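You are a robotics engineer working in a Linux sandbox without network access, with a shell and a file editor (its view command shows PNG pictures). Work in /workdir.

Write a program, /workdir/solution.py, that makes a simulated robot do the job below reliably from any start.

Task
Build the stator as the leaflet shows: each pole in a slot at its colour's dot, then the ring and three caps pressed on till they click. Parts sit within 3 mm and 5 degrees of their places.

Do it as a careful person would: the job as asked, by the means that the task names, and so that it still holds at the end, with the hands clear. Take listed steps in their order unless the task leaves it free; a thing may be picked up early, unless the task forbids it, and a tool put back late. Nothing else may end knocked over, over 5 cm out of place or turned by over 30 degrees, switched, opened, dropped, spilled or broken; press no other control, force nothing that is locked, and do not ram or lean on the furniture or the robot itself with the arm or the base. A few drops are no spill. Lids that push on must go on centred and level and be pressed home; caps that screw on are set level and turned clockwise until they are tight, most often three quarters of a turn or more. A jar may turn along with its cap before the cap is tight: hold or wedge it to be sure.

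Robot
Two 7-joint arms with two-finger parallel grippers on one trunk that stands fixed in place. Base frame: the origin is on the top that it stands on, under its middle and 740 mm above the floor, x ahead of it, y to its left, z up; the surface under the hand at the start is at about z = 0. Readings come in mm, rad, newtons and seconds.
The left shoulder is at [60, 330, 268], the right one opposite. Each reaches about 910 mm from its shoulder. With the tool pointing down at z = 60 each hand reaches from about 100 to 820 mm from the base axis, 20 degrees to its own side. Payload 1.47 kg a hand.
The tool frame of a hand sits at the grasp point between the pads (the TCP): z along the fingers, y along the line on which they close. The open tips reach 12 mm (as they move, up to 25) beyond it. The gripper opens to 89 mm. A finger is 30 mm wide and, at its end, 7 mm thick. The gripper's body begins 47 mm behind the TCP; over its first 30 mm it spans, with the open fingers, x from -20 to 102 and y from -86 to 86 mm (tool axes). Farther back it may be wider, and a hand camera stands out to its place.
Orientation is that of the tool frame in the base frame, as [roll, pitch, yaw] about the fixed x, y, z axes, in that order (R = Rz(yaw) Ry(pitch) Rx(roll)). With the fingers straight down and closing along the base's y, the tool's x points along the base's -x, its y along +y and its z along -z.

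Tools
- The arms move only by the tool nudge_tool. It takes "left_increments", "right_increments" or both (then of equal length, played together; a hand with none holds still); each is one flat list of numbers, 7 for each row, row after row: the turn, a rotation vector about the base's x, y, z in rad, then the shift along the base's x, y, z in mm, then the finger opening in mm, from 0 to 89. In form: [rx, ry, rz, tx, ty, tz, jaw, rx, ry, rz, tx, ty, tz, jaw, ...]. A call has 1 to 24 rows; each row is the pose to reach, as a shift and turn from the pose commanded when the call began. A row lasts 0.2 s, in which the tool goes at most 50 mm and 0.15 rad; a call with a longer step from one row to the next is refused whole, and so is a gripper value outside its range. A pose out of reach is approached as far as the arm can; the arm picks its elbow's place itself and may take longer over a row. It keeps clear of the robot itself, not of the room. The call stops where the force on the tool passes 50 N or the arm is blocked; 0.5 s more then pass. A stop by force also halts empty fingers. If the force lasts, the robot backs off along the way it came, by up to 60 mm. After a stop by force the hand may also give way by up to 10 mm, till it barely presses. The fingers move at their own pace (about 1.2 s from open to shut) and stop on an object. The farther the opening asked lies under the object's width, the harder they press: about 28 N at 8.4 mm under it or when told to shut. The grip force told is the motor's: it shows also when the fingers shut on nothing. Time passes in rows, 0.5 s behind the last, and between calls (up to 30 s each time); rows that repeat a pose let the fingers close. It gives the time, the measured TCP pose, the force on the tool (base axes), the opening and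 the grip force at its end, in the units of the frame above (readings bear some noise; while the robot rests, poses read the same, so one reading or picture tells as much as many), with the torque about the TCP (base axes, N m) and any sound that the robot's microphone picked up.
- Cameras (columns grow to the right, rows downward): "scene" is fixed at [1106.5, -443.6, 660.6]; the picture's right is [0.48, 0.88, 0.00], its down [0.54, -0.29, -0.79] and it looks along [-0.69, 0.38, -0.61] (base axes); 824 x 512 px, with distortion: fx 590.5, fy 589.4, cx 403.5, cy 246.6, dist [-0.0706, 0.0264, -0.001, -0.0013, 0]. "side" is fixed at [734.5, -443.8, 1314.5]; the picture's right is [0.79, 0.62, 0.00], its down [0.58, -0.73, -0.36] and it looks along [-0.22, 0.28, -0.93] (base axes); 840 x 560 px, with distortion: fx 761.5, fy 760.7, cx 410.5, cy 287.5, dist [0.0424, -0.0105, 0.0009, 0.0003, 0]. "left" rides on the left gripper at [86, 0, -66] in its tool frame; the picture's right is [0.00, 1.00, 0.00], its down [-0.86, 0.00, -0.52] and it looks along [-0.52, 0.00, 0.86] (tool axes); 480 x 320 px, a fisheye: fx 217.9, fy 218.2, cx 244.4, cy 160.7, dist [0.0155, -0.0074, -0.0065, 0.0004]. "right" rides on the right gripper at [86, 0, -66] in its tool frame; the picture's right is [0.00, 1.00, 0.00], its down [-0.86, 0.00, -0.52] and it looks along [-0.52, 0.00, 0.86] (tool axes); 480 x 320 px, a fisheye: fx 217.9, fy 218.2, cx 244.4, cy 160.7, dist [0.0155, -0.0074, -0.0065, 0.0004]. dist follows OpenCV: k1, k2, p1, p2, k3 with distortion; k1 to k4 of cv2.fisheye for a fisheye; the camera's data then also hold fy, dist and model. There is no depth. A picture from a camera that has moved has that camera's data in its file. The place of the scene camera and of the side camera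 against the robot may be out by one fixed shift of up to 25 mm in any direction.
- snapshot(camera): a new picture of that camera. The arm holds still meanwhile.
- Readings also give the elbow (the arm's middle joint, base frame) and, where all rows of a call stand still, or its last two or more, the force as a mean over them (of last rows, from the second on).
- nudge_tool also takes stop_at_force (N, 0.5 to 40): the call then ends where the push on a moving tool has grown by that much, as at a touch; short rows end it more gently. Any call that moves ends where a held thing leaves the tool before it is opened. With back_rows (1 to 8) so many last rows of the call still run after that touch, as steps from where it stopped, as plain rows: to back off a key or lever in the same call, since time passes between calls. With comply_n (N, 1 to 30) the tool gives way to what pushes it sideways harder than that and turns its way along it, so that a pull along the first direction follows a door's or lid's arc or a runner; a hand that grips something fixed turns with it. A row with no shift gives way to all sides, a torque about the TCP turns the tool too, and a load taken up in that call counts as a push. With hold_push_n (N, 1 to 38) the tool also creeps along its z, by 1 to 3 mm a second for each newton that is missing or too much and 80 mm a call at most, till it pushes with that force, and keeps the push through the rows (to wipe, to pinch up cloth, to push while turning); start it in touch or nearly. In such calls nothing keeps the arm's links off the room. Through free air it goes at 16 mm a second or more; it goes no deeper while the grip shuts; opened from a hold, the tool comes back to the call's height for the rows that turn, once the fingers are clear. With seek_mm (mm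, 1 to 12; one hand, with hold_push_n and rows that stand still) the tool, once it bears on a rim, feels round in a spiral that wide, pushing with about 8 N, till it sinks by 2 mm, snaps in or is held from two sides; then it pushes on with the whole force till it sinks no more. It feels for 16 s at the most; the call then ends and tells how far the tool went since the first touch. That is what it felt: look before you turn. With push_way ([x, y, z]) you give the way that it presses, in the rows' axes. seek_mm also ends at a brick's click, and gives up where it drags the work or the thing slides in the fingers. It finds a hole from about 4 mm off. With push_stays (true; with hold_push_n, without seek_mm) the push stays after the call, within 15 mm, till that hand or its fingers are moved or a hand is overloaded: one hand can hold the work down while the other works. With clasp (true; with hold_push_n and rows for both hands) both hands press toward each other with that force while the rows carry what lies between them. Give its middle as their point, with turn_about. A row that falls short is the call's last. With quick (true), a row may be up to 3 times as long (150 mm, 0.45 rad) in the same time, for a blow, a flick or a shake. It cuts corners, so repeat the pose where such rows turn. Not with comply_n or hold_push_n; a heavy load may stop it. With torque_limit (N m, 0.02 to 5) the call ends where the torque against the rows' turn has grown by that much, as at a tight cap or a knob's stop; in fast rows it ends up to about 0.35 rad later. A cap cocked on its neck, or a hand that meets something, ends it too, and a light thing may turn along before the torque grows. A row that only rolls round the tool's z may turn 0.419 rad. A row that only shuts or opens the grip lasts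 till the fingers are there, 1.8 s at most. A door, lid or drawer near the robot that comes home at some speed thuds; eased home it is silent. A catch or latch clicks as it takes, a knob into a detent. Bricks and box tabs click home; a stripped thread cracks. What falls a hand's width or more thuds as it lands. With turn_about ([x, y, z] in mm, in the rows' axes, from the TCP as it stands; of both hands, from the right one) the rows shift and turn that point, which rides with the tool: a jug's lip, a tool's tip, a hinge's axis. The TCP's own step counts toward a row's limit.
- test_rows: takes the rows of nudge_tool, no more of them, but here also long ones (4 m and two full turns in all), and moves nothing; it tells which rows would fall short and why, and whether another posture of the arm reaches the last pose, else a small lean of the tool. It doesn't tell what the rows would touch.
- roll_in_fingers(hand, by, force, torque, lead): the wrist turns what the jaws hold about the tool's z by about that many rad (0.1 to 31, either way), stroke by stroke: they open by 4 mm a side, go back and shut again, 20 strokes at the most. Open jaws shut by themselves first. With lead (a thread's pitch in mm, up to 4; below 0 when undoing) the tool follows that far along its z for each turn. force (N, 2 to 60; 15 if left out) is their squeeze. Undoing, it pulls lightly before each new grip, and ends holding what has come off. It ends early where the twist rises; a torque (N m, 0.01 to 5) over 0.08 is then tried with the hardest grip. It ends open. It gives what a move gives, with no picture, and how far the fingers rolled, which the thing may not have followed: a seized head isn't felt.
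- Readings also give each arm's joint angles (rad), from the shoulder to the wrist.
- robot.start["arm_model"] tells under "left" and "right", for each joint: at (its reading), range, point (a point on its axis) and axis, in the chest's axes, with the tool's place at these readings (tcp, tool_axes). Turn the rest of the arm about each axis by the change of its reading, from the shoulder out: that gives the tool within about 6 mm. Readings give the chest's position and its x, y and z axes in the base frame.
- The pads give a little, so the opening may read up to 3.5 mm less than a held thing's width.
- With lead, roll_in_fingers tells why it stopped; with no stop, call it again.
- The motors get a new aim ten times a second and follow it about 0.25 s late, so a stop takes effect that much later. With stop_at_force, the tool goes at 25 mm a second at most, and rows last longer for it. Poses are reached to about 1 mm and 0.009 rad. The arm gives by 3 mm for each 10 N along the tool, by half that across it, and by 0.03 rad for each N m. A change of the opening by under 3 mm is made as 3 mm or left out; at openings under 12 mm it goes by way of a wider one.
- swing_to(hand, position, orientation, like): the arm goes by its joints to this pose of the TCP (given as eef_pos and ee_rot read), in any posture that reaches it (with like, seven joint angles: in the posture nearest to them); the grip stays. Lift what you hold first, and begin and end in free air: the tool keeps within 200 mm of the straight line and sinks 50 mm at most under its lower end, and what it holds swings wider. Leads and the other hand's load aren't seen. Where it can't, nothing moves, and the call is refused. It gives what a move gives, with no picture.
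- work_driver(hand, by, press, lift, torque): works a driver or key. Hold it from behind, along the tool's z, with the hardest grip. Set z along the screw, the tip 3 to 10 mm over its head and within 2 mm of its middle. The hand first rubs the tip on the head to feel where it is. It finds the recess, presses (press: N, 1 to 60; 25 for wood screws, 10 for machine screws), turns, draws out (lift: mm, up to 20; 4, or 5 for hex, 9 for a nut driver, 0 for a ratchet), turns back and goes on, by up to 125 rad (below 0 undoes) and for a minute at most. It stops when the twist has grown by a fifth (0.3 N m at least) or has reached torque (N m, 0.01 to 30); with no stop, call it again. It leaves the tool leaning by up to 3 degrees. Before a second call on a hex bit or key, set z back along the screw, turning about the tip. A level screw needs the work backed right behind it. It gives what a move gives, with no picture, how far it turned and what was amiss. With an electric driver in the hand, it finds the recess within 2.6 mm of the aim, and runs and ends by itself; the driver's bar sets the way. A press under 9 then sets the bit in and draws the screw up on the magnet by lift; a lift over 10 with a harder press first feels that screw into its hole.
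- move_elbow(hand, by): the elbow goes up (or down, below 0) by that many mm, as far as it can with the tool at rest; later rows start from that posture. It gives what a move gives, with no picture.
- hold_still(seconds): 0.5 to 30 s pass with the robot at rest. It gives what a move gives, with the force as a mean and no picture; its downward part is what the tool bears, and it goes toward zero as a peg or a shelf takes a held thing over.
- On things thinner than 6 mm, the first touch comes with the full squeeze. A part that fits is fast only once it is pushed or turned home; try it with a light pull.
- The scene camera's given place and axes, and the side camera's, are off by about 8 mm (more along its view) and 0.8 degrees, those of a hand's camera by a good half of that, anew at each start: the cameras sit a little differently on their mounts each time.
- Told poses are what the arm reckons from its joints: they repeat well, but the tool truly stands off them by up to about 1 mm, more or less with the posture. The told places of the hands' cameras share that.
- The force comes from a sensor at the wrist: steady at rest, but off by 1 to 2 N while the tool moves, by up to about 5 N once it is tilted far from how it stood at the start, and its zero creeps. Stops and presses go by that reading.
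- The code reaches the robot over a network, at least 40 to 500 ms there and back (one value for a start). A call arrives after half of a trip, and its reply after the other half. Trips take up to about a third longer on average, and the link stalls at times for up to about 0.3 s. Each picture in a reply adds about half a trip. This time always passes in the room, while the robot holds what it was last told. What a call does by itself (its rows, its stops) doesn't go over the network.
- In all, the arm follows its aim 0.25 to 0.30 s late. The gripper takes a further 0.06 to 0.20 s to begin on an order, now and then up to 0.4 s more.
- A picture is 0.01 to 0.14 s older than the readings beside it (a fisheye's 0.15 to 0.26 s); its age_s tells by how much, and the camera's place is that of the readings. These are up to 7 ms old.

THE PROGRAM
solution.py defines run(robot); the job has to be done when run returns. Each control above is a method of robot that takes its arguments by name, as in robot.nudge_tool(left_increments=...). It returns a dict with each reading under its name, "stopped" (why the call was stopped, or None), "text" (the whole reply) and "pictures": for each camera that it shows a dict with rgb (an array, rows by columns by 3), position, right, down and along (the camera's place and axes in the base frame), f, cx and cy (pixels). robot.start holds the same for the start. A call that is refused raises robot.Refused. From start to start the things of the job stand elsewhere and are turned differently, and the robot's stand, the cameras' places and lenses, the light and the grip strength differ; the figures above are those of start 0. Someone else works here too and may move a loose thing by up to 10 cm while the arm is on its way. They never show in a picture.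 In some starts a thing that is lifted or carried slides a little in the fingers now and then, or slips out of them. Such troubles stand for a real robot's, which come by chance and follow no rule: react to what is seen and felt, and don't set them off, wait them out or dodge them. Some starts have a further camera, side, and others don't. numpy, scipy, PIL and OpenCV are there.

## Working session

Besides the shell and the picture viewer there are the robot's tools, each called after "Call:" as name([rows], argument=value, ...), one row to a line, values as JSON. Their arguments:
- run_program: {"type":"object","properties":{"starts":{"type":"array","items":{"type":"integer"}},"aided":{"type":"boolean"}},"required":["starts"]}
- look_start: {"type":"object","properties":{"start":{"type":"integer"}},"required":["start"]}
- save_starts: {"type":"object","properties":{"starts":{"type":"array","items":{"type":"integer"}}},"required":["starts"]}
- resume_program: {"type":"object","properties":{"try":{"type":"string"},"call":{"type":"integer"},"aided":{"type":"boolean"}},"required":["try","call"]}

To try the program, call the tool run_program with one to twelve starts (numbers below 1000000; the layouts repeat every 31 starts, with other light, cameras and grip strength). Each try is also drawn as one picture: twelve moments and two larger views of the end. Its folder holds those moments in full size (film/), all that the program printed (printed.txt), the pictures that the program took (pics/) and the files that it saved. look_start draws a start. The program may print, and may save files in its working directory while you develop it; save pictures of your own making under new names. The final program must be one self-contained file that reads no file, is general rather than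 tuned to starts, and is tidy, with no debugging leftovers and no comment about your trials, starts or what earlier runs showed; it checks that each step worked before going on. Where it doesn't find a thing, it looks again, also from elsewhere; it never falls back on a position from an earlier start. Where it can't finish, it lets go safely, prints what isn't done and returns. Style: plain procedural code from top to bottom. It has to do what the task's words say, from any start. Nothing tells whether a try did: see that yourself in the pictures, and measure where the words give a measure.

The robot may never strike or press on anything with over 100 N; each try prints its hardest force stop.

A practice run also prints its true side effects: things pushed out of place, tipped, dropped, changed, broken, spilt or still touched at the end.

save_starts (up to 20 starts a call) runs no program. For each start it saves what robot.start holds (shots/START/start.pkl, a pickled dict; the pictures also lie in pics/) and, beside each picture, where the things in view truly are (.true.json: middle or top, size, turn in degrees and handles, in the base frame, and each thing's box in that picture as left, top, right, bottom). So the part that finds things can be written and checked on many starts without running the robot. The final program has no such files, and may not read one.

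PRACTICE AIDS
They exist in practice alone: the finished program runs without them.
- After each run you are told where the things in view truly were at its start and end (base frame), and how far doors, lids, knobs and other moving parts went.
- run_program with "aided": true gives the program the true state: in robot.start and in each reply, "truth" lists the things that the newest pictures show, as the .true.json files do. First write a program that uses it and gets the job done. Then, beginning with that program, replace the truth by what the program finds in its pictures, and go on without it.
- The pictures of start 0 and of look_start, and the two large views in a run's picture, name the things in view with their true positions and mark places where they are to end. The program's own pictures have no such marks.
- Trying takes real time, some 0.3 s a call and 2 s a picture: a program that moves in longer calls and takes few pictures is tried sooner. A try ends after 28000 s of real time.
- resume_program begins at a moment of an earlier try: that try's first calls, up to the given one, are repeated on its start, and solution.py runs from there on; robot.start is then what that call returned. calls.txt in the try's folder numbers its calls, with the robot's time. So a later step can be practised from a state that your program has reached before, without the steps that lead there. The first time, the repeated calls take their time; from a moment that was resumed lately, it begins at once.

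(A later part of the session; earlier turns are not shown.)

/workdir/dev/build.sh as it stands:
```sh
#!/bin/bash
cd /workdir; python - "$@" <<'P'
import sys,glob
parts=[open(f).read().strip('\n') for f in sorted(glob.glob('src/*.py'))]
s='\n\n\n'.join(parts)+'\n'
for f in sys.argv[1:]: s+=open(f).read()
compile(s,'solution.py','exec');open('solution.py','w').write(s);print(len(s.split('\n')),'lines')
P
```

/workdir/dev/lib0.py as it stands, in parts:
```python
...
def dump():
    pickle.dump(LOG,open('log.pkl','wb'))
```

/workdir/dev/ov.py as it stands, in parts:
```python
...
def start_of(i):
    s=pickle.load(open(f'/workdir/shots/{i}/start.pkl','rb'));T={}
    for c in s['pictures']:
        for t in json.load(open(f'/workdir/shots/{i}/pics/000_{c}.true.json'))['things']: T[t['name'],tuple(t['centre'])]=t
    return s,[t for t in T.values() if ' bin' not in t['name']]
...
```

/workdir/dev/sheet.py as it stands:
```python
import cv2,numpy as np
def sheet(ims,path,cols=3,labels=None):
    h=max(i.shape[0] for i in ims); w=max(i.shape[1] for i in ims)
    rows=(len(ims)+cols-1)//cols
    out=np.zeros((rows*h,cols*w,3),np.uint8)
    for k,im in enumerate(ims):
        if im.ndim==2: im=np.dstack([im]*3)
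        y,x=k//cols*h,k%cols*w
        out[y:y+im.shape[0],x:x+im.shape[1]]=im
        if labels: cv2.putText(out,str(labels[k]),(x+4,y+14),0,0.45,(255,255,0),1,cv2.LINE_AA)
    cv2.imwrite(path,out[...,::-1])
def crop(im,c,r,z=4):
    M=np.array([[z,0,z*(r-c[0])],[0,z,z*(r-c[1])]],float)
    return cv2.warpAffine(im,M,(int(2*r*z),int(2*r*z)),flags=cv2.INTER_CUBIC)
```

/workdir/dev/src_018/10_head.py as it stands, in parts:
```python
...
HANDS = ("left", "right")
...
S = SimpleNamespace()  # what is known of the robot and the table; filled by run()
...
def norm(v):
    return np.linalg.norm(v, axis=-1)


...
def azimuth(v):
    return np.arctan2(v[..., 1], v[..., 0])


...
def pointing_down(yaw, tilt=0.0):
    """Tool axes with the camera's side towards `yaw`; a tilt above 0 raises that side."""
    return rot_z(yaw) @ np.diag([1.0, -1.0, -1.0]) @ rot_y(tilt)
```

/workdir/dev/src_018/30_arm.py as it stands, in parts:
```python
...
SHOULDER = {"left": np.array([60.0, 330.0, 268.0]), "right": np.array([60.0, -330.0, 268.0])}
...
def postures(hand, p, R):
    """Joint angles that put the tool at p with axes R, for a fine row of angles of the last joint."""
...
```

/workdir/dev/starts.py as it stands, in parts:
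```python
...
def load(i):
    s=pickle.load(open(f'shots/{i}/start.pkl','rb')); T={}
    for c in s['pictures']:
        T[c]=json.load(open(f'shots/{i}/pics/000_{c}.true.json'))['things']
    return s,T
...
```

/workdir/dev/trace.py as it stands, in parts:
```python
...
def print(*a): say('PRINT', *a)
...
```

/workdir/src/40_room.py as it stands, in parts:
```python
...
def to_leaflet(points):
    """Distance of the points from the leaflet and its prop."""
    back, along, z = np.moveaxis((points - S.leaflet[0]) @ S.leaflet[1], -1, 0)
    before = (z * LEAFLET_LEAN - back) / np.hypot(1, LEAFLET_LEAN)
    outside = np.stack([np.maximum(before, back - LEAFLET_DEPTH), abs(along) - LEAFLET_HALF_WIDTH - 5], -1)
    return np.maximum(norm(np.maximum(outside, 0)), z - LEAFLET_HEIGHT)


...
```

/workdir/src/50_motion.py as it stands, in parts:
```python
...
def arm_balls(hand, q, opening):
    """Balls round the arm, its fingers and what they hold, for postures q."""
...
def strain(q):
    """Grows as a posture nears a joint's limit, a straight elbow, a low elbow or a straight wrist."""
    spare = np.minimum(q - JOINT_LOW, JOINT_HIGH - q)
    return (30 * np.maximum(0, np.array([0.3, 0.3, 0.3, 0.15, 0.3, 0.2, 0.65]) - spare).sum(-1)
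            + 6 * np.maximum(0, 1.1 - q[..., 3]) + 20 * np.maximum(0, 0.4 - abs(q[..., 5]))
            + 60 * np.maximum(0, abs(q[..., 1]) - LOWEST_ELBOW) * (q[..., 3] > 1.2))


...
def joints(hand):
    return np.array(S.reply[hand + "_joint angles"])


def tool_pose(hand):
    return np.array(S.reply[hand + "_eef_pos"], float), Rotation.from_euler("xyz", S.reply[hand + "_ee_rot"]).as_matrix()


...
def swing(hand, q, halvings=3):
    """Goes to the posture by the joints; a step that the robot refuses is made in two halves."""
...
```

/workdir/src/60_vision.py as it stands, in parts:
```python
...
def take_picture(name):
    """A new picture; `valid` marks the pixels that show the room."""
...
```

View /workdir/runs/021_start23/film.png

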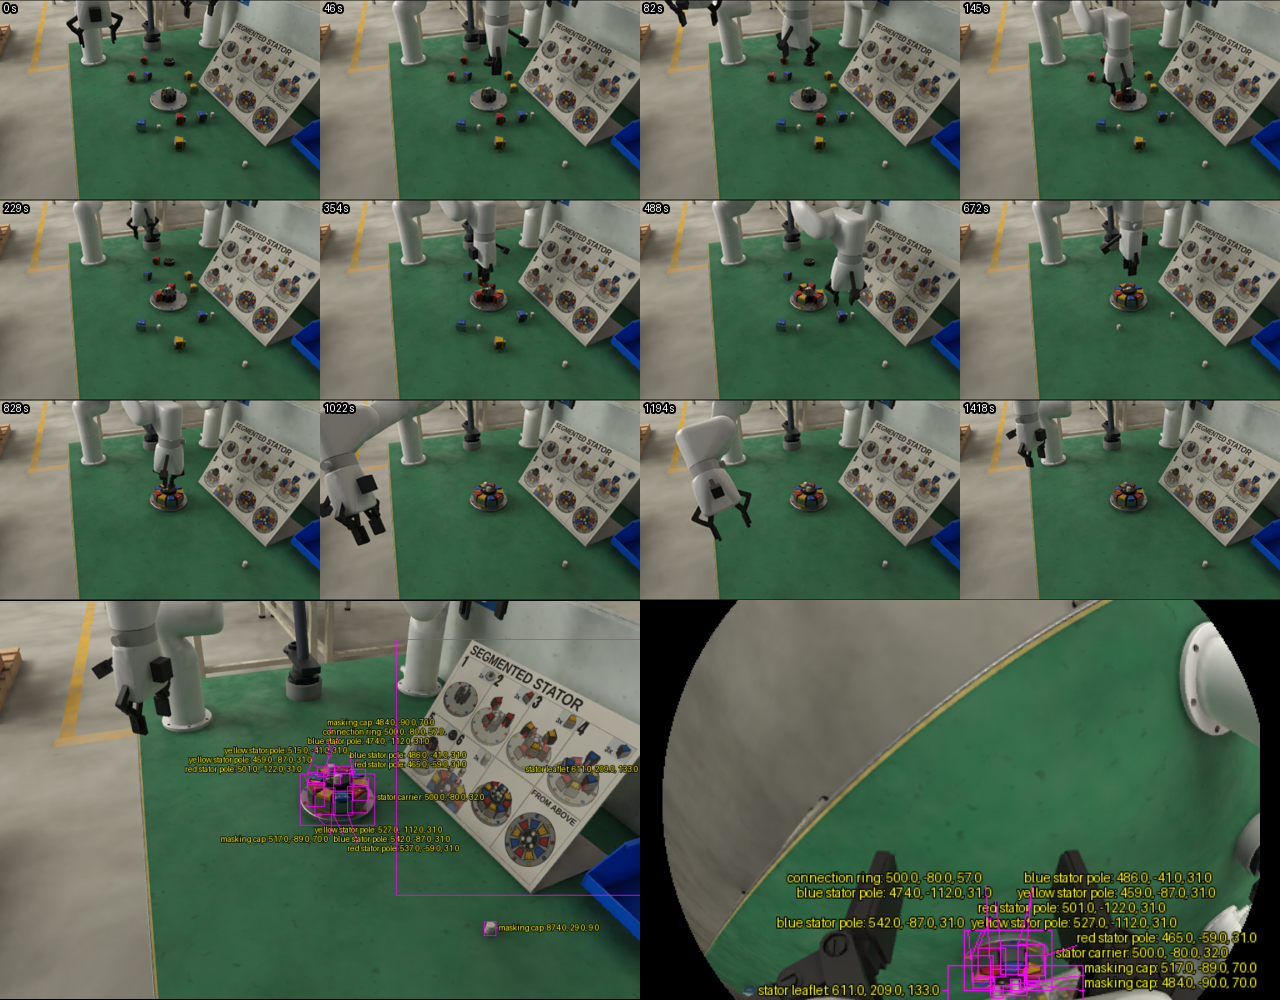

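```bash
cd /workdir; cat dev/calls.py; cat dev/env.py; python dev/calls.py 021_start23 428 434 j; python dev/calls.py 021_start23 818 826 j; python dev/calls.py 021_start23 836 841 j;  python dev/calls.py 021_start27 868 874 j; python dev/calls.py 021_start18 314 320 j
```

```text
exec(open('dev/env.py').read())
run,a,b=sys.argv[1],int(sys.argv[2]),int(sys.argv[3])
np.set_printoptions(precision=1)
for n,name,k,aim,r in pickle.load(open(f'runs/{run}/calls.pkl','rb')):
    if a<=n<=b:
        h=k.get('hand') or ('left' if 'left_increments' in k else 'right')
        if name=='hold_still': continue
        R=Rotation.from_euler('xyz',r[h+'_ee_rot']).as_matrix()
        print(n,name[:5],h[0],{x[:4]:y for x,y in k.items() if x in('stop_at_force','hold_push_n','comply_n','seek_mm')},np.array(r[h+'_eef_pos']),'yaw%.1f'%np.degrees(azimuth(R[:,0])),'tilt',np.degrees(R[:2,2]),r[h+'_contact_force'],r[h+'_torque'][2],r[h+'_width'],(r['stopped'] or '')[20:45],r.get('heard') or '', np.round(r[h+'_joint angles'],2).tolist() if len(sys.argv)>4 else '')
import sys,glob,pickle,json,time; sys.path.insert(0,'/workdir/dev')
from sheet import sheet,crop
for f in sorted(glob.glob('/workdir/src/*.py')): exec(compile(open(f).read(),f,'exec'))
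np.set_printoptions(precision=2,suppress=True,linewidth=200)
exec(open('/workdir/dev/ov.py').read())
428 nudge l {} [339.9 255.2 339.5] yaw-15.1 tilt [ 0.2 -0.1] [-0.2, -0.6, 0.3] -0.03 70.0   [-0.54, -0.78, 0.51, 2.27, 0.36, 1.59, -0.42]
429 swing r {} [ 439.9 -330.   340. ] yaw0.0 tilt [ 0.1 -0.2] [0.4, -0.2, 0.3] 0.0 42.5   [0.1, -0.34, -0.08, 2.06, -0.03, 1.42, 0.03]
430 swing l {} [459.9 198.  315.7] yaw-8.0 tilt [ 2.9 19.5] [-0.2, -0.5, 0.2] -0.04 70.0   [-1.11, -0.72, 1.22, 1.93, 0.32, 1.46, -0.16]
431 swing l {} [563.  126.8 205.4] yaw-5.8 tilt [ 0.4 20. ] [-0.3, -0.3, 0.2] -0.05 70.0   [-1.74, -0.76, 1.9, 1.59, 0.38, 1.36, 0.04]
432 swing l {} [613.5  56.8 159.9] yaw-2.5 tilt [-0.7  8.1] [-0.4, -0.7, 0.4] -0.04 70.0  the arm was blocked (upp  [-2.12, -0.77, 2.35, 1.34, 0.4, 1.3, 0.21]
434 nudge r {} [ 440.  -329.1  340.1] yaw-0.1 tilt [ 0.1 -0.3] [0.3, -0.1, 0.3] 0.0 69.7   [0.1, -0.34, -0.08, 2.06, -0.03, 1.42, 0.03]
819 nudge l {} [426.7 232.1 339.4] yaw-15.2 tilt [0.  0.1] [-0.1, -1.1, 0.0] -0.05 59.8   [-0.8, -0.54, 0.8, 2.04, 0.38, 1.5, -0.36]
820 swing r {} [633.2 -71.5 266. ] yaw122.4 tilt [ 2.4 -5.7] [0.4, -0.2, 0.5] 0.0 70.0   [0.3, 0.59, 0.26, 1.13, -0.25, 1.45, -1.58]
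821 swing r {} [ 560.1 -217.3  331.1] yaw62.0 tilt [ 1.2 -6.7] [0.7, 0.1, 0.9] 0.0 70.0   [0.2, 0.12, 0.09, 1.6, -0.13, 1.43, -0.78]
822 swing r {} [ 440.7 -329.5  339.6] yaw0.1 tilt [0.2 0.1] [0.5, -0.2, 0.6] 0.0 70.0   [0.09, -0.34, -0.07, 2.06, -0.02, 1.41, 0.02]
823 swing l {} [578.5 114.7 463.2] yaw-15.9 tilt [34.4  9. ] [-0.8, -2.8, -0.6] 0.17 59.8   [-1.26, -0.81, 1.19, 1.66, 0.6, 1.13, -0.18]
824 swing l {} [734.1  -4.1 383.2] yaw-25.0 tilt [46.2  7.5] [-0.8, -3.2, -0.2] 0.33 59.8   [-1.76, -1.14, 1.55, 1.28, 0.89, 0.78, -0.04]
825 swing l {} [829.1  -4.5 221.4] yaw-12.8 tilt [46.6  2. ] [-0.6, -3.2, -0.3] 0.34 59.8  the arm was blocked (upp  [-2.09, -1.37, 1.82, 1.01, 1.07, 0.53, 0.08]
836 swing r {} [ 539.2 -223.1  297.8] yaw71.3 tilt [ -2.3 -12.3] [0.4, -0.1, 0.3] -0.01 70.0   [-0.15, 0.14, 0.5, 1.68, -0.26, 1.45, -0.85]
837 swing r {} [ 439.3 -329.9  340.1] yaw-0.2 tilt [0.  0.2] [0.6, -0.3, 0.5] 0.0 70.0   [-0.27, -0.34, 0.22, 2.06, 0.08, 1.42, -0.07]
838 swing l {} [503.1 167.4 391.4] yaw42.6 tilt [11.6  2.4] [-0.1, -1.6, 0.0] 0.01 59.8   [-1.28, -0.78, 1.1, 1.74, 0.68, 1.55, 0.56]
839 swing l {} [601.5 119.6 323.5] yaw96.1 tilt [11.2  5. ] [-0.3, -1.3, -0.3] 0.0 59.8   [-1.74, -1.03, 1.35, 1.45, 1.0, 1.61, 1.49]
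840 swing l {} [671.5 123.3 190.3] yaw141.8 tilt [1.9 1.8] [0.0, -1.0, -0.1] -0.03 59.8  the arm was blocked (upp  [-2.1, -1.24, 1.55, 1.19, 1.24, 1.67, 2.3]
868 swing r {} [ 347.4 -164.   291.1] yaw-30.7 tilt [-0.6  1.4] [-0.4, 0.0, -0.3] -0.02 69.6   [0.42, -0.51, 0.07, 2.33, 0.06, 1.31, 1.0]
869 swing r {} [ 440.  -329.3  339.7] yaw0.0 tilt [ 0.1 -0. ] [-0.3, 0.0, -0.3] -0.02 69.6   [0.09, -0.34, -0.08, 2.06, -0.02, 1.42, 0.02]
870 swing l {} [386.8 209.2 275.8] yaw-68.5 tilt [-15.4   4.9] [0.0, 0.0, -0.9] 0.01 70.0   [0.41, -0.19, -0.06, 2.08, 0.0, 1.54, -0.82]
871 swing l {} [299.1 134.3 217.4] yaw-136.2 tilt [-18.4  27.1] [-0.1, 0.3, -0.5] 0.03 70.0   [1.16, -0.02, -0.38, 2.1, -0.12, 1.66, -1.53]
872 swing l {} [198.1 117.6 337.5] yaw-170.2 tilt [ 2.  32.9] [-0.5, 0.3, -0.6] -0.02 70.0   [1.9, -0.37, -0.55, 2.04, -0.33, 2.02, -1.53]
873 swing l {} [177.4 115.8 373.6] yaw177.2 tilt [ 9.7 32. ] [0.0, 0.4, -0.4] 0.0 70.0  the arm was blocked (upp  [2.19, -0.45, -0.61, 1.98, -0.41, 2.15, -1.55]
314 nudge l {} [382.7  -6.2  31.9] yaw-93.2 tilt [0.6 7.9] [0.0, 0.0, 1.5] 0.0 29.2   [0.61, 0.38, 0.24, 2.16, -0.29, 0.72, -0.57]
315 nudge l {} [382.7  -6.6 160.2] yaw-93.3 tilt [0.5 8. ] [-0.6, -0.4, -2.2] -0.02 29.2   [0.57, 0.14, 0.29, 2.06, -0.16, 1.05, -0.68]
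316 swing l {} [372.2  61.1 247.2] yaw-116.6 tilt [-0.9  5.4] [-0.7, -0.5, -2.1] -0.02 29.2   [1.11, -0.15, -0.35, 2.13, -0.12, 1.24, -1.22]
317 swing l {} [327.3 112.5 244.2] yaw-144.2 tilt [-21.1  -3.3] [-0.6, -0.3, -1.9] -0.01 29.2   [1.69, -0.42, -1.03, 2.19, -0.06, 1.43, -1.78]
318 swing l {} [230.5 139.8 160.2] yaw177.8 tilt [-49.4   2.2] [-0.2, 0.1, -2.1] 0.01 29.2   [2.3, -0.79, -1.72, 2.25, -0.07, 1.62, -2.26]
319 nudge l {'stop': 8} [230.6 140.4  47. ] yaw177.4 tilt [-49.1   2.4] [-0.6, 0.0, -1.9] 0.0 29.2 ft hand): the arm was blo  [2.56, -0.86, -2.08, 2.27, -0.2, 1.38, -2.37]
```

```bash
cd /workdir; cat dev/ov.py | head -40; cat > dev/t50.py <<'E'
exec(open('dev/env.py').read())
for run,ns in (('021_start23',(431,432,825,840)),('021_start27',(873,)),('021_start18',(319,))):
    st=pickle.load(open(f'runs/{run}/states.pkl','rb')); v=pickle.loads(list(st.values())[-1])[0]; vars(S).update(v)
    print(run,'wall',S.wall,'leaflet',S.leaflet[0],np.degrees(azimuth(S.leaflet[1][:,0])),'shoulder gap',S.wall[1]-SHOULDER['left']@S.wall[0])
    for n,name,k,aim,r in pickle.load(open(f'runs/{run}/calls.pkl','rb')):
        if n in ns:
            q=np.array(r['left_joint angles']); b=arm_balls('left',q,70)
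            print(n,r['stopped'],'elbow',r['left_elbow'])
            g=S.wall[1]-b[:,:3]@S.wall[0]-b[:,3]; gl=to_leaflet(b[:,:3])-b[:,3]
            print(np.c_[b,g,gl][:17].round(0))
E
python dev/t50.py
```

```text
def overlay(view,shape,p,R,z=4):
    im=np.uint8(np.clip(255*(cv2.resize(view.rgb,None,fx=z,fy=z,interpolation=cv2.INTER_CUBIC).clip(0,255)/255)**.7,0,255))
    f=draw(view,shape,p,R,z);m=shape.materials[f]*100+(f if shape is not RING and shape is not CAP else np.where(np.r_[0,abs(shape.normals[:,2])>1e-6][f],f,0))
    e=(m!=np.roll(m,1,0))|(m!=np.roll(m,1,1));o=im.copy();o[e]=(0,255,255)
    return cv2.resize(np.hstack([im,o]),(440,220),interpolation=cv2.INTER_AREA)
KIND={'red ':'red','yell':'yellow','blue':'blue','conn':'ring','mask':'cap'}
def mk(pic,st=None,h=None,cal=None):
    cam=camera_of(pic)
    cam.valid = lens_mask(cam)
    if h in HANDS:
        if cal is not None: cam=remounted(cam,cal[h])
        S.reply=st;cam.valid&=~finger_mask(cam,*tool_pose(h),width(h))&~foot_mask(cam)
    return cam
def start_of(i):
    s=pickle.load(open(f'/workdir/shots/{i}/start.pkl','rb'));T={}
    for c in s['pictures']:
        for t in json.load(open(f'/workdir/shots/{i}/pics/000_{c}.true.json'))['things']: T[t['name'],tuple(t['centre'])]=t
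    return s,[t for t in T.values() if ' bin' not in t['name']]
def cam_of(e):
    pic=dict(e['pic']);pic['rgb']=cv2.imdecode(pic['rgb'],1);return mk(pic,e['st'],e['cam'],e['mount'])
def say(*a): print(*a)
def setup(run):
    L=pickle.load(open(f'/workdir/runs/{run}/log.pkl','rb'))
    S.held=dict.fromkeys(HANDS);S.jaw=dict.fromkeys(HANDS,89.);S.random=np.random.default_rng(0);S.calibrated=list(HANDS);S.loose=[];S.failed={h:[] for h in HANDS};S.dot_colours=np.zeros((9,3));S.yaw=0.;S.key=0;S.fitted=[];S.clicks=0;S.blocked=[]
    cams=[cam_of(e) for e in L[:8]];S.centre=carrier_candidates(cams)[0];map_room(cams,S.centre)
    return L
021_start23 wall (array([-0.03,  1.  ,  0.  ]), np.float64(416.33610034393047)) leaflet [615. 120.   0.] 93.0 shoulder gap 88.01980000046899
431 None elbow [143.8, 126.2, 468.0]
[[ -4. 319. 268.  52.  45. 341.]
 [124. 341. 268.  52.  27. 215.]
 [ 21. 260. 333.  48. 109. 321.]
 [120. 277. 333.  48.  95. 222.]
 [ 79. 214. 391.  52. 153. 272.]
 [108. 191. 445.  48. 180. 267.]
 [ 97. 155. 412.  48. 216. 284.]
 [154. 159. 497.  50. 212. 256.]
 [135.  93. 438.  50. 277. 291.]
 [221.  95. 515.  46. 281. 265.]
 [211.  59. 482.  46. 317. 284.]
 [285.  65. 490.  46. 313. 250.]
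 [338.  61. 477.  46. 318. 233.]
 [406.  99. 478.  42. 286. 200.]
 [392.  15. 447.  42. 369. 258.]
 [495. 107. 461.  44. 279. 187.]
 [477.  -4. 420.  44. 389. 263.]]
432 stopped (left hand): the arm was blocked (upper arm on something outside); the commanded pose is now the measured one elbow [211.9, 152.1, 451.9]
[[  5. 296. 268.  52.  69. 332.]
 [115. 364. 268.  52.   3. 227.]
 [ 50. 250. 332.  48. 119. 293.]
 [135. 303. 332.  48.  69. 205.]
 [122. 229. 390.  52. 139. 227.]
 [167. 213. 435.  48. 160. 203.]
 [150. 173. 410.  48. 199. 230.]
 [228. 189. 474.  50. 184. 177.]
 [197. 116. 430.  50. 255. 229.]
 [291. 123. 497.  46. 255. 203.]
 [275.  83. 472.  46. 295. 231.]
 [350.  82. 472.  46. 297. 210.]
 [401.  72. 455.  46. 309. 209.]
 [470. 102. 442.  42. 284. 183.]
 [448.  16. 429.  42. 370. 251.]
 [558.  99. 415.  44. 288. 175.]
 [528. -16. 399.  44. 402. 266.]]
825 stopped (left hand): the arm was blocked (upper arm on something outside); the commanded pose is now the measured one elbow [248.9, 104.9, 313.7]
[[  4. 298. 268.  52.  67. 332.]
 [116. 362. 268.  52.   5. 226.]
 [ 61. 229. 286.  48. 141. 284.]
 [147. 279. 286.  48.  94. 194.]
 [143. 186. 302.  52. 182. 208.]
 [189. 151. 333.  48. 222. 189.]
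 [184. 137. 286.  48. 236. 190.]
 [254. 118. 357.  50. 255. 165.]
 [243.  91. 272.  50. 282. 160.]
 [313.  45. 351.  46. 334. 194.]
 [307.  30. 304.  46. 348. 187.]
 [379.  20. 324.  46. 360. 190.]
 [433.  16. 319.  46. 366. 192.]
 [500.  54. 322.  42. 333. 167.]
 [491. -34. 304.  42. 421. 235.]
 [591.  62. 316.  44. 326. 160.]
 [579. -55. 293.  44. 443. 250.]]
840 stopped (left hand): the arm was blocked (upper arm on something outside); the commanded pose is now the measured one elbow [244.9, 117.2, 363.9]
[[  4. 297. 268.  52.  67. 332.]
 [116. 363. 268.  52.   5. 226.]
 [ 60. 231. 297.  48. 139. 285.]
 [146. 282. 297.  48.  91. 195.]
 [141. 191. 323.  52. 177. 211.]
 [179. 159. 366.  48. 214. 202.]
 [188. 146. 319.  48. 228. 189.]
 [237. 129. 406.  50. 243. 186.]
 [253. 105. 321.  50. 268. 162.]
 [312.  73. 415.  46. 305. 200.]
 [321.  60. 368.  46. 319. 187.]
 [386.  67. 405.  46. 313. 188.]
 [440.  77. 412.  46. 305. 185.]
 [493. 131. 422.  42. 256. 149.]
 [509.  43. 420.  42. 345. 226.]
 [578. 162. 435.  44. 226. 130.]
 [599.  43. 432.  44. 345. 233.]]
021_start27 wall (array([-0.01,  1.  ,  0.  ]), np.float64(475.8131159617016)) leaflet [580. 220.   0.] 81.0 shoulder gap 146.34927348042748
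873 stopped (left hand): the arm was blocked (upper arm on something outside); the commanded pose is now the measured one elbow [137.0, 386.0, 549.9]
[[113. 292. 268.  52. 133. 236.]
 [  7. 368. 268.  52.  56. 329.]
 [124. 333. 349.  48.  96. 238.]
 [ 42. 391. 349.  48.  37. 306.]
 [103. 391. 421.  52.  34. 255.]
 [143. 394. 473.  48.  35. 232.]
 [ 95. 397. 485.  48.  32. 279.]
 [180. 383. 539.  50.  44. 221.]
 [ 93. 388. 561.  50.  38. 300.]
 [173. 317. 605.  46. 115. 291.]
 [124. 320. 618.  46. 111. 327.]
 [147. 248. 621.  46. 183. 355.]
 [143. 193. 620.  46. 238. 393.]
 [184. 128. 626.  42. 308. 426.]
 [ 95. 134. 612.  42. 301. 463.]
 [192.  37. 626.  44. 397. 491.]
 [ 74.  45. 607.  44. 387. 532.]]
021_start18 wall (array([0.71, 0.7 , 0.  ]), np.float64(627.7537347300084)) leaflet [ 605. -110.    0.] 48.00000000000001 shoulder gap 353.6586505618067
319 stopped in row 6 (left hand): the arm was blocked (forearm on something outside); the commanded pose is now the measured one elbow [283.9, 422.9, 441.1]
[[ 96. 276. 268.  52. 314. 404.]
 [ 24. 384. 268.  52. 289. 514.]
 [144. 326. 327.  48. 249. 394.]
 [ 89. 409. 327.  48. 229. 481.]
 [167. 401. 380.  52. 176. 412.]
 [222. 433. 395.  48. 118. 388.]
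 [211. 397. 428.  48. 151. 381.]
 [293. 456. 411.  50.  49. 344.]
 [274. 391. 471.  50. 108. 327.]
 [363. 394. 396.  46.  47. 255.]
 [352. 358. 429.  46.  80. 243.]
 [381. 327. 367.  46.  81. 198.]
 [390. 289. 328.  46. 101. 165.]
 [419. 277. 258.  42.  92. 138.]
 [384. 214. 311.  42. 162. 137.]
 [440. 226. 185.  44. 111.  86.]
 [393. 142. 257.  44. 204.  95.]]
```

```bash
cd /workdir; cat dev/sheet.py; python - <<'E'
exec(open('dev/env.py').read())
ims=[]
for i in (18,27,23,0,7,12):
    s,T=start_of(i); ims.append(cv2.resize(s['pictures']['scene']['rgb'],(618,384)))
im=np.vstack([np.hstack(ims[k:k+2]) for k in (0,2,4)])
cv2.imwrite('view/walls.png',im[...,::-1])
E
```

```text
import cv2,numpy as np
def sheet(ims,path,cols=3,labels=None):
    h=max(i.shape[0] for i in ims); w=max(i.shape[1] for i in ims)
    rows=(len(ims)+cols-1)//cols
    out=np.zeros((rows*h,cols*w,3),np.uint8)
    for k,im in enumerate(ims):
        if im.ndim==2: im=np.dstack([im]*3)
        y,x=k//cols*h,k%cols*w
        out[y:y+im.shape[0],x:x+im.shape[1]]=im
        if labels: cv2.putText(out,str(labels[k]),(x+4,y+14),0,0.45,(255,255,0),1,cv2.LINE_AA)
    cv2.imwrite(path,out[...,::-1])
def crop(im,c,r,z=4):
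    M=np.array([[z,0,z*(r-c[0])],[0,z,z*(r-c[1])]],float)
    return cv2.warpAffine(im,M,(int(2*r*z),int(2*r*z)),flags=cv2.INTER_CUBIC)
```

View /workdir/view/walls.png

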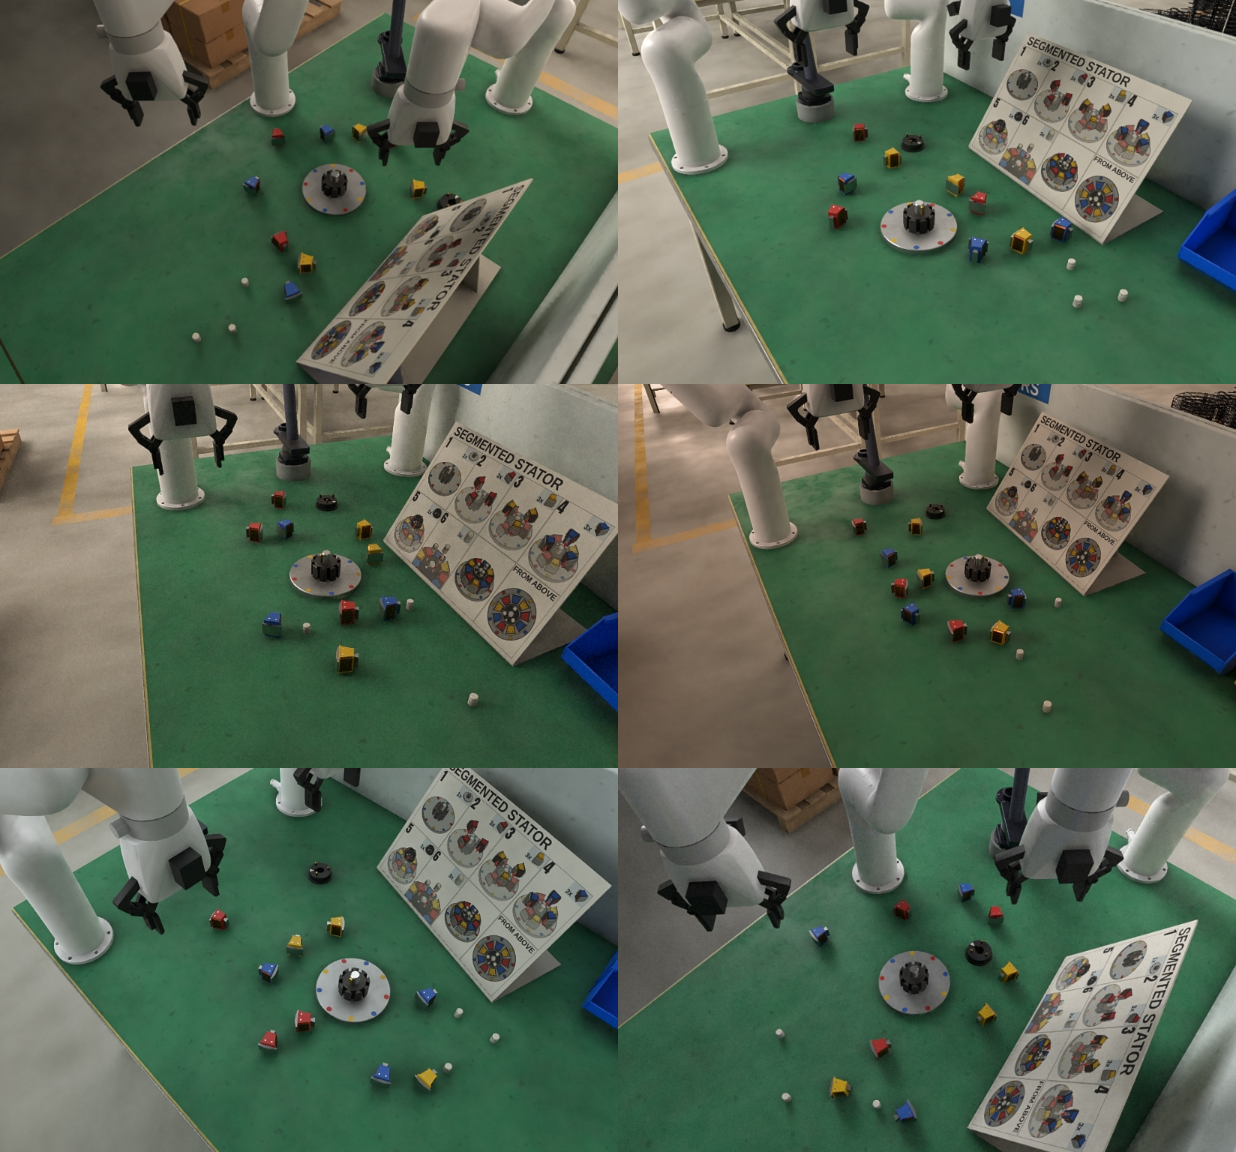

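```bash
cd /workdir; python - <<'E'
exec(open('dev/env.py').read())
ims=[];lab=[]
for i in (18,27,23,0,7,12,1,2,3,4,5,6,8,9,10,11,13,14):
    s,T=start_of(i)
    if 'side' in s['pictures']: ims.append(cv2.resize(s['pictures']['side']['rgb'],(600,400)));lab.append(i)
sheet(ims[:6],'view/walls.png',2,lab)
print(lab); print(start_of(18)[1][-3:], [t for t in json.load(open('shots/18/pics/000_scene.true.json'))['things'] if 'bench' in t['name']], {t['name'] for i in range(31) for t in start_of(i)[1]})
E
```

```text
[18, 27, 23, 0, 7, 12, 1, 2, 3, 4, 5, 6, 8, 9, 10, 11, 13, 14]
[{'name': 'masking cap', 'centre': [720.0, -442.0, 9.0], 'size': [13.0, 13.0, 18.0], 'yaw': 26.0, 'tilt': 0, 'foot_top_z': [0.0, 18.0], 'box': [622, 465, 636, 477]}, {'name': 'masking cap', 'centre': [703.0, -376.0, 9.0], 'size': [13.0, 13.0, 18.0], 'yaw': 104.0, 'tilt': 0, 'foot_top_z': [0.0, 18.0], 'box': [609, 411, 623, 423]}, {'name': 'stator leaflet', 'centre': [669.0, -44.0, 133.0], 'size': [420.0, 193.0, 265.0], 'yaw': -42.0, 'tilt': 0, 'foot_top_z': [0.0, 265.0], 'box': [447, -5, 833, 334]}] [] {'stator carrier', 'yellow stator pole', 'blue stator pole', 'stator leaflet', 'masking cap', 'red stator pole', 'connection ring'}
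```

View /workdir/view/walls.png

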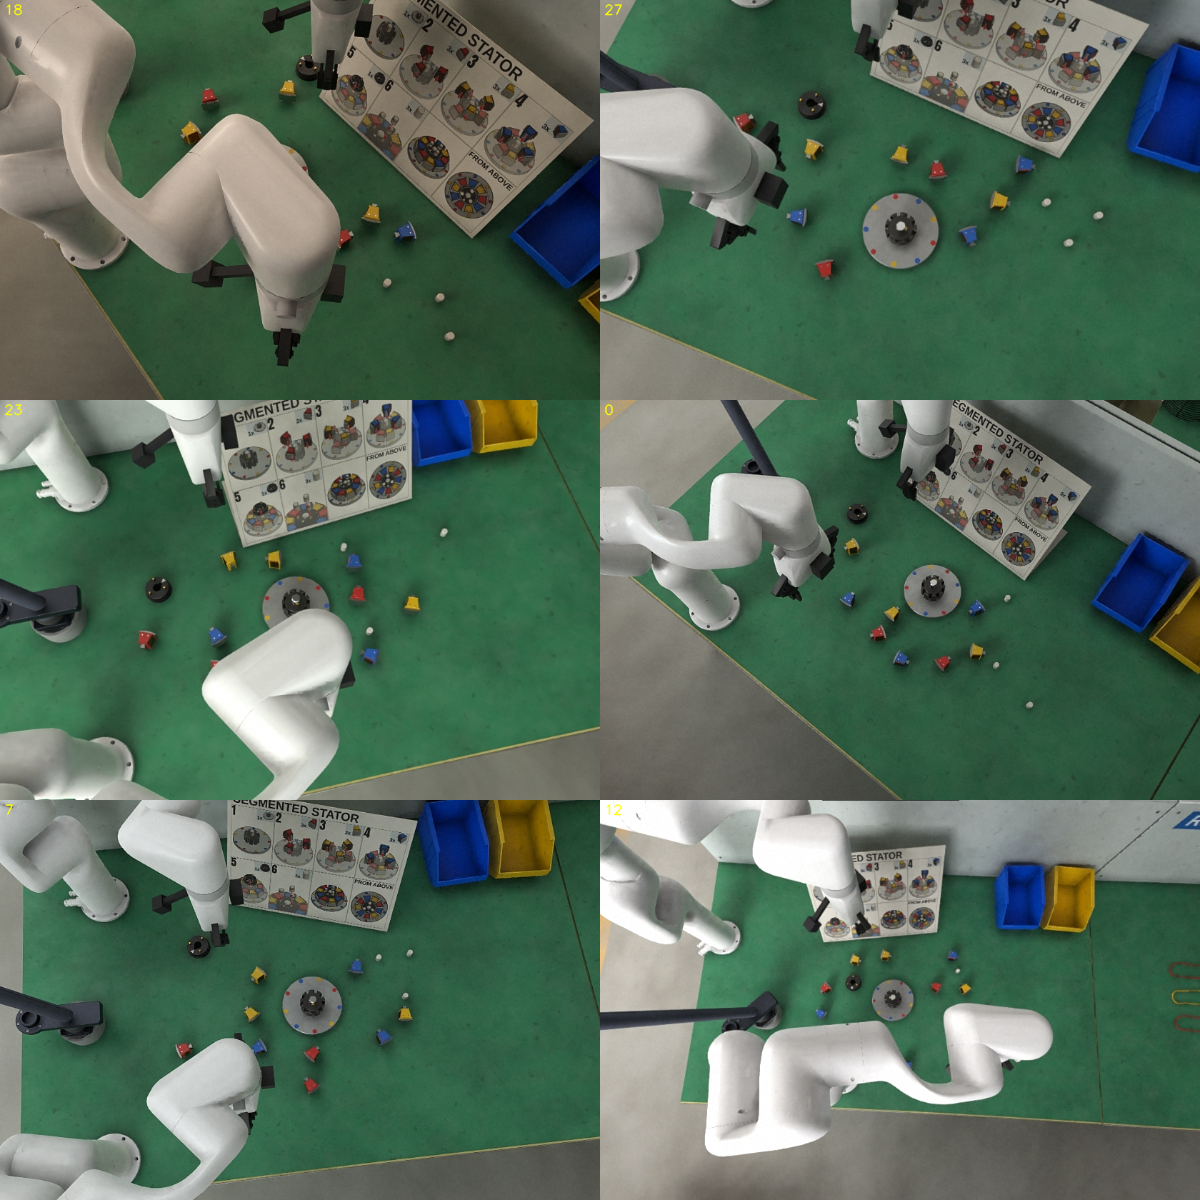

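```bash
cd /workdir; cat > dev/exp12.py <<'E'


def run(robot):
    S.robot, S.reply, S.random = robot, robot.start, np.random.default_rng(0)
    S.aim, S.settled, S.clicks = {hand: tool_pose(hand) for hand in HANDS}, True, 0
    S.jaw, S.held, S.mount = dict.fromkeys(HANDS, 89.0), dict.fromkeys(HANDS), dict.fromkeys(HANDS, np.zeros(6))
    import pickle
    pics = []
    for p, yaw in (((330, -230, 480), 1.2), ((480, -330, 480), 1.9)):
        R = pointing_down(yaw + np.pi, -1.1)
        q = postures('right', np.array(p, float), R)
        q = q[np.argmin(strain(q) + 0.4 * norm(q - joints('right')))]
        try: swing('right', q)
        except Setback as e: print(e)
        cam = take_picture('right'); pics.append(vars(cam))
    pickle.dump(pics, open('pics.pkl', 'wb'))
E
dev/build.sh dev/exp12.py
```

```text
1701 lines
```

Call:
run_program(starts=[18,27])

```text
start 18: the program ran to its end; ended at 6 s after 6 calls; force stops 0; side effects: none; picture: runs/022_start18/film.png
truly, at the start (base frame, mm): stator carrier middle [372.0, -172.0, 32.0], turned -130.0 degrees; red stator pole middle [214.0, -309.0, 19.0], turned 10.0 degrees; yellow stator pole middle [572.0, -234.0, 19.0], turned -99.0 degrees; blue stator pole middle [204.0, -186.0, 19.0], turned 39.0 degrees; red stator pole middle [521.0, -288.0, 19.0], turned -151.0 degrees; yellow stator pole middle [385.0, 20.0, 19.0], turned -94.0 degrees; blue stator pole middle [369.0, -359.0, 19.0], turned -31.0 degrees; red stator pole middle [226.0, -18.0, 19.0], turned -71.0 degrees; yellow stator pole middle [201.0, -103.0, 19.0], turned 47.0 degrees; blue stator pole middle [632.0, -266.0, 19.0], turned 24.0 degrees; connection ring middle [421.0, 91.0, 14.0], turned -133.0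 degrees; masking cap middle [608.0, -360.0, 9.0], turned 88.0 degrees; masking cap middle [720.0, -442.0, 9.0], turned 26.0 degrees; masking cap middle [703.0, -376.0, 9.0], turned 104.0 degrees; stator leaflet middle [669.0, -44.0, 133.0], turned -42.0 degrees
truly, at the end (base frame, mm): stator carrier middle [372.0, -172.0, 32.0], turned -130.0 degrees; red stator pole middle [214.0, -309.0, 19.0], turned 10.0 degrees; yellow stator pole middle [572.0, -234.0, 19.0], turned -99.0 degrees; blue stator pole middle [204.0, -186.0, 19.0], turned 39.0 degrees; red stator pole middle [521.0, -288.0, 19.0], turned -151.0 degrees; yellow stator pole middle [385.0, 20.0, 19.0], turned -94.0 degrees; blue stator pole middle [369.0, -359.0, 19.0], turned -31.0 degrees; red stator pole middle [226.0, -18.0, 19.0], turned -71.0 degrees; yellow stator pole middle [201.0, -103.0, 19.0], turned 47.0 degrees; blue stator pole middle [632.0, -266.0, 19.0], turned 24.0 degrees; connection ring middle [421.0, 91.0, 14.0], turned -133.0 degrees; masking cap middle [608.0, -360.0, 9.0], turned 88.0 degrees; masking cap middle [720.0, -442.0, 9.0], turned 26.0 degrees; masking cap middle [703.0, -376.0, 9.0], turned 104.0 degrees; stator leaflet middle [669.0, -44.0, 133.0], turned -42.0 degrees

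start 27: the program ran to its end; ended at 12 s after 6 calls; force stops 0; side effects: none; picture: runs/022_start27/film.png
truly, at the start (base frame, mm): stator carrier middle [555.0, -55.0, 32.0], turned 90.0 degrees; red stator pole middle [453.0, -180.0, 19.0], turned 124.0 degrees; yellow stator pole middle [712.0, 65.0, 19.0], turned -173.0 degrees; blue stator pole middle [362.0, -108.0, 19.0], turned 17.0 degrees; red stator pole middle [577.0, 79.0, 19.0], turned -62.0 degrees; yellow stator pole middle [335.0, 26.0, 19.0], turned 89.0 degrees; blue stator pole middle [682.0, -20.0, 19.0], turned 128.0 degrees; red stator pole middle [187.0, 30.0, 19.0], turned -127.0 degrees; yellow stator pole middle [500.0, 83.0, 19.0], turned -85.0 degrees; blue stator pole middle [733.0, 151.0, 19.0], turned -169.0 degrees; connection ring middle [290.0, 117.0, 14.0], turned 102.0 degrees; masking cap middle [798.0, 102.0, 9.0], turned 155.0 degrees; masking cap middle [862.0, 43.0, 9.0], turned -71.0 degrees; masking cap middle [899.0, 115.0, 9.0], turned -166.0 degrees; stator leaflet middle [590.0, 307.0, 133.0], turned -3.0 degrees
truly, at the end (base frame, mm): stator carrier middle [555.0, -55.0, 32.0], turned 90.0 degrees; red stator pole middle [453.0, -180.0, 19.0], turned 124.0 degrees; yellow stator pole middle [712.0, 65.0, 19.0], turned -173.0 degrees; blue stator pole middle [362.0, -108.0, 19.0], turned 17.0 degrees; red stator pole middle [577.0, 79.0, 19.0], turned -62.0 degrees; yellow stator pole middle [335.0, 26.0, 19.0], turned 89.0 degrees; blue stator pole middle [682.0, -20.0, 19.0], turned 128.0 degrees; red stator pole middle [187.0, 30.0, 19.0], turned -127.0 degrees; yellow stator pole middle [500.0, 83.0, 19.0], turned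 -85.0 degrees; blue stator pole middle [733.0, 151.0, 19.0], turned -169.0 degrees; connection ring middle [290.0, 117.0, 14.0], turned 102.0 degrees; masking cap middle [798.0, 102.0, 9.0], turned 155.0 degrees; masking cap middle [862.0, 43.0, 9.0], turned -71.0 degrees; masking cap middle [899.0, 115.0, 9.0], turned -166.0 degrees; stator leaflet middle [590.0, 307.0, 133.0], turned -3.0 degrees
the right arm has taken another posture than was asked
```

```bash
cd /workdir; python - <<'E'
exec(open('dev/env.py').read())
ims=[]
for r in ('022_start18','022_start27'):
    for c in pickle.load(open(f'runs/{r}/pics.pkl','rb')):
        ims.append(cv2.resize(c['rgb'],None,fx=1.4,fy=1.4)); print(c['origin'],c['axes'][2],c['axes'][1])
sheet(ims,'view/walls.png',2)
E
```

```text
[ 294.6 -321.6  432.7] [0.36 0.93 0.07] [-0.03 -0.07  1.  ]
[ 512.4 -423.1  432.8] [-0.32  0.94  0.07] [ 0.02 -0.07  1.  ]
[ 294.9 -321.8  433.4] [0.36 0.93 0.07] [-0.02 -0.07  1.  ]
[ 511.2 -422.9  432.5] [-0.32  0.94  0.08] [ 0.03 -0.07  1.  ]
```

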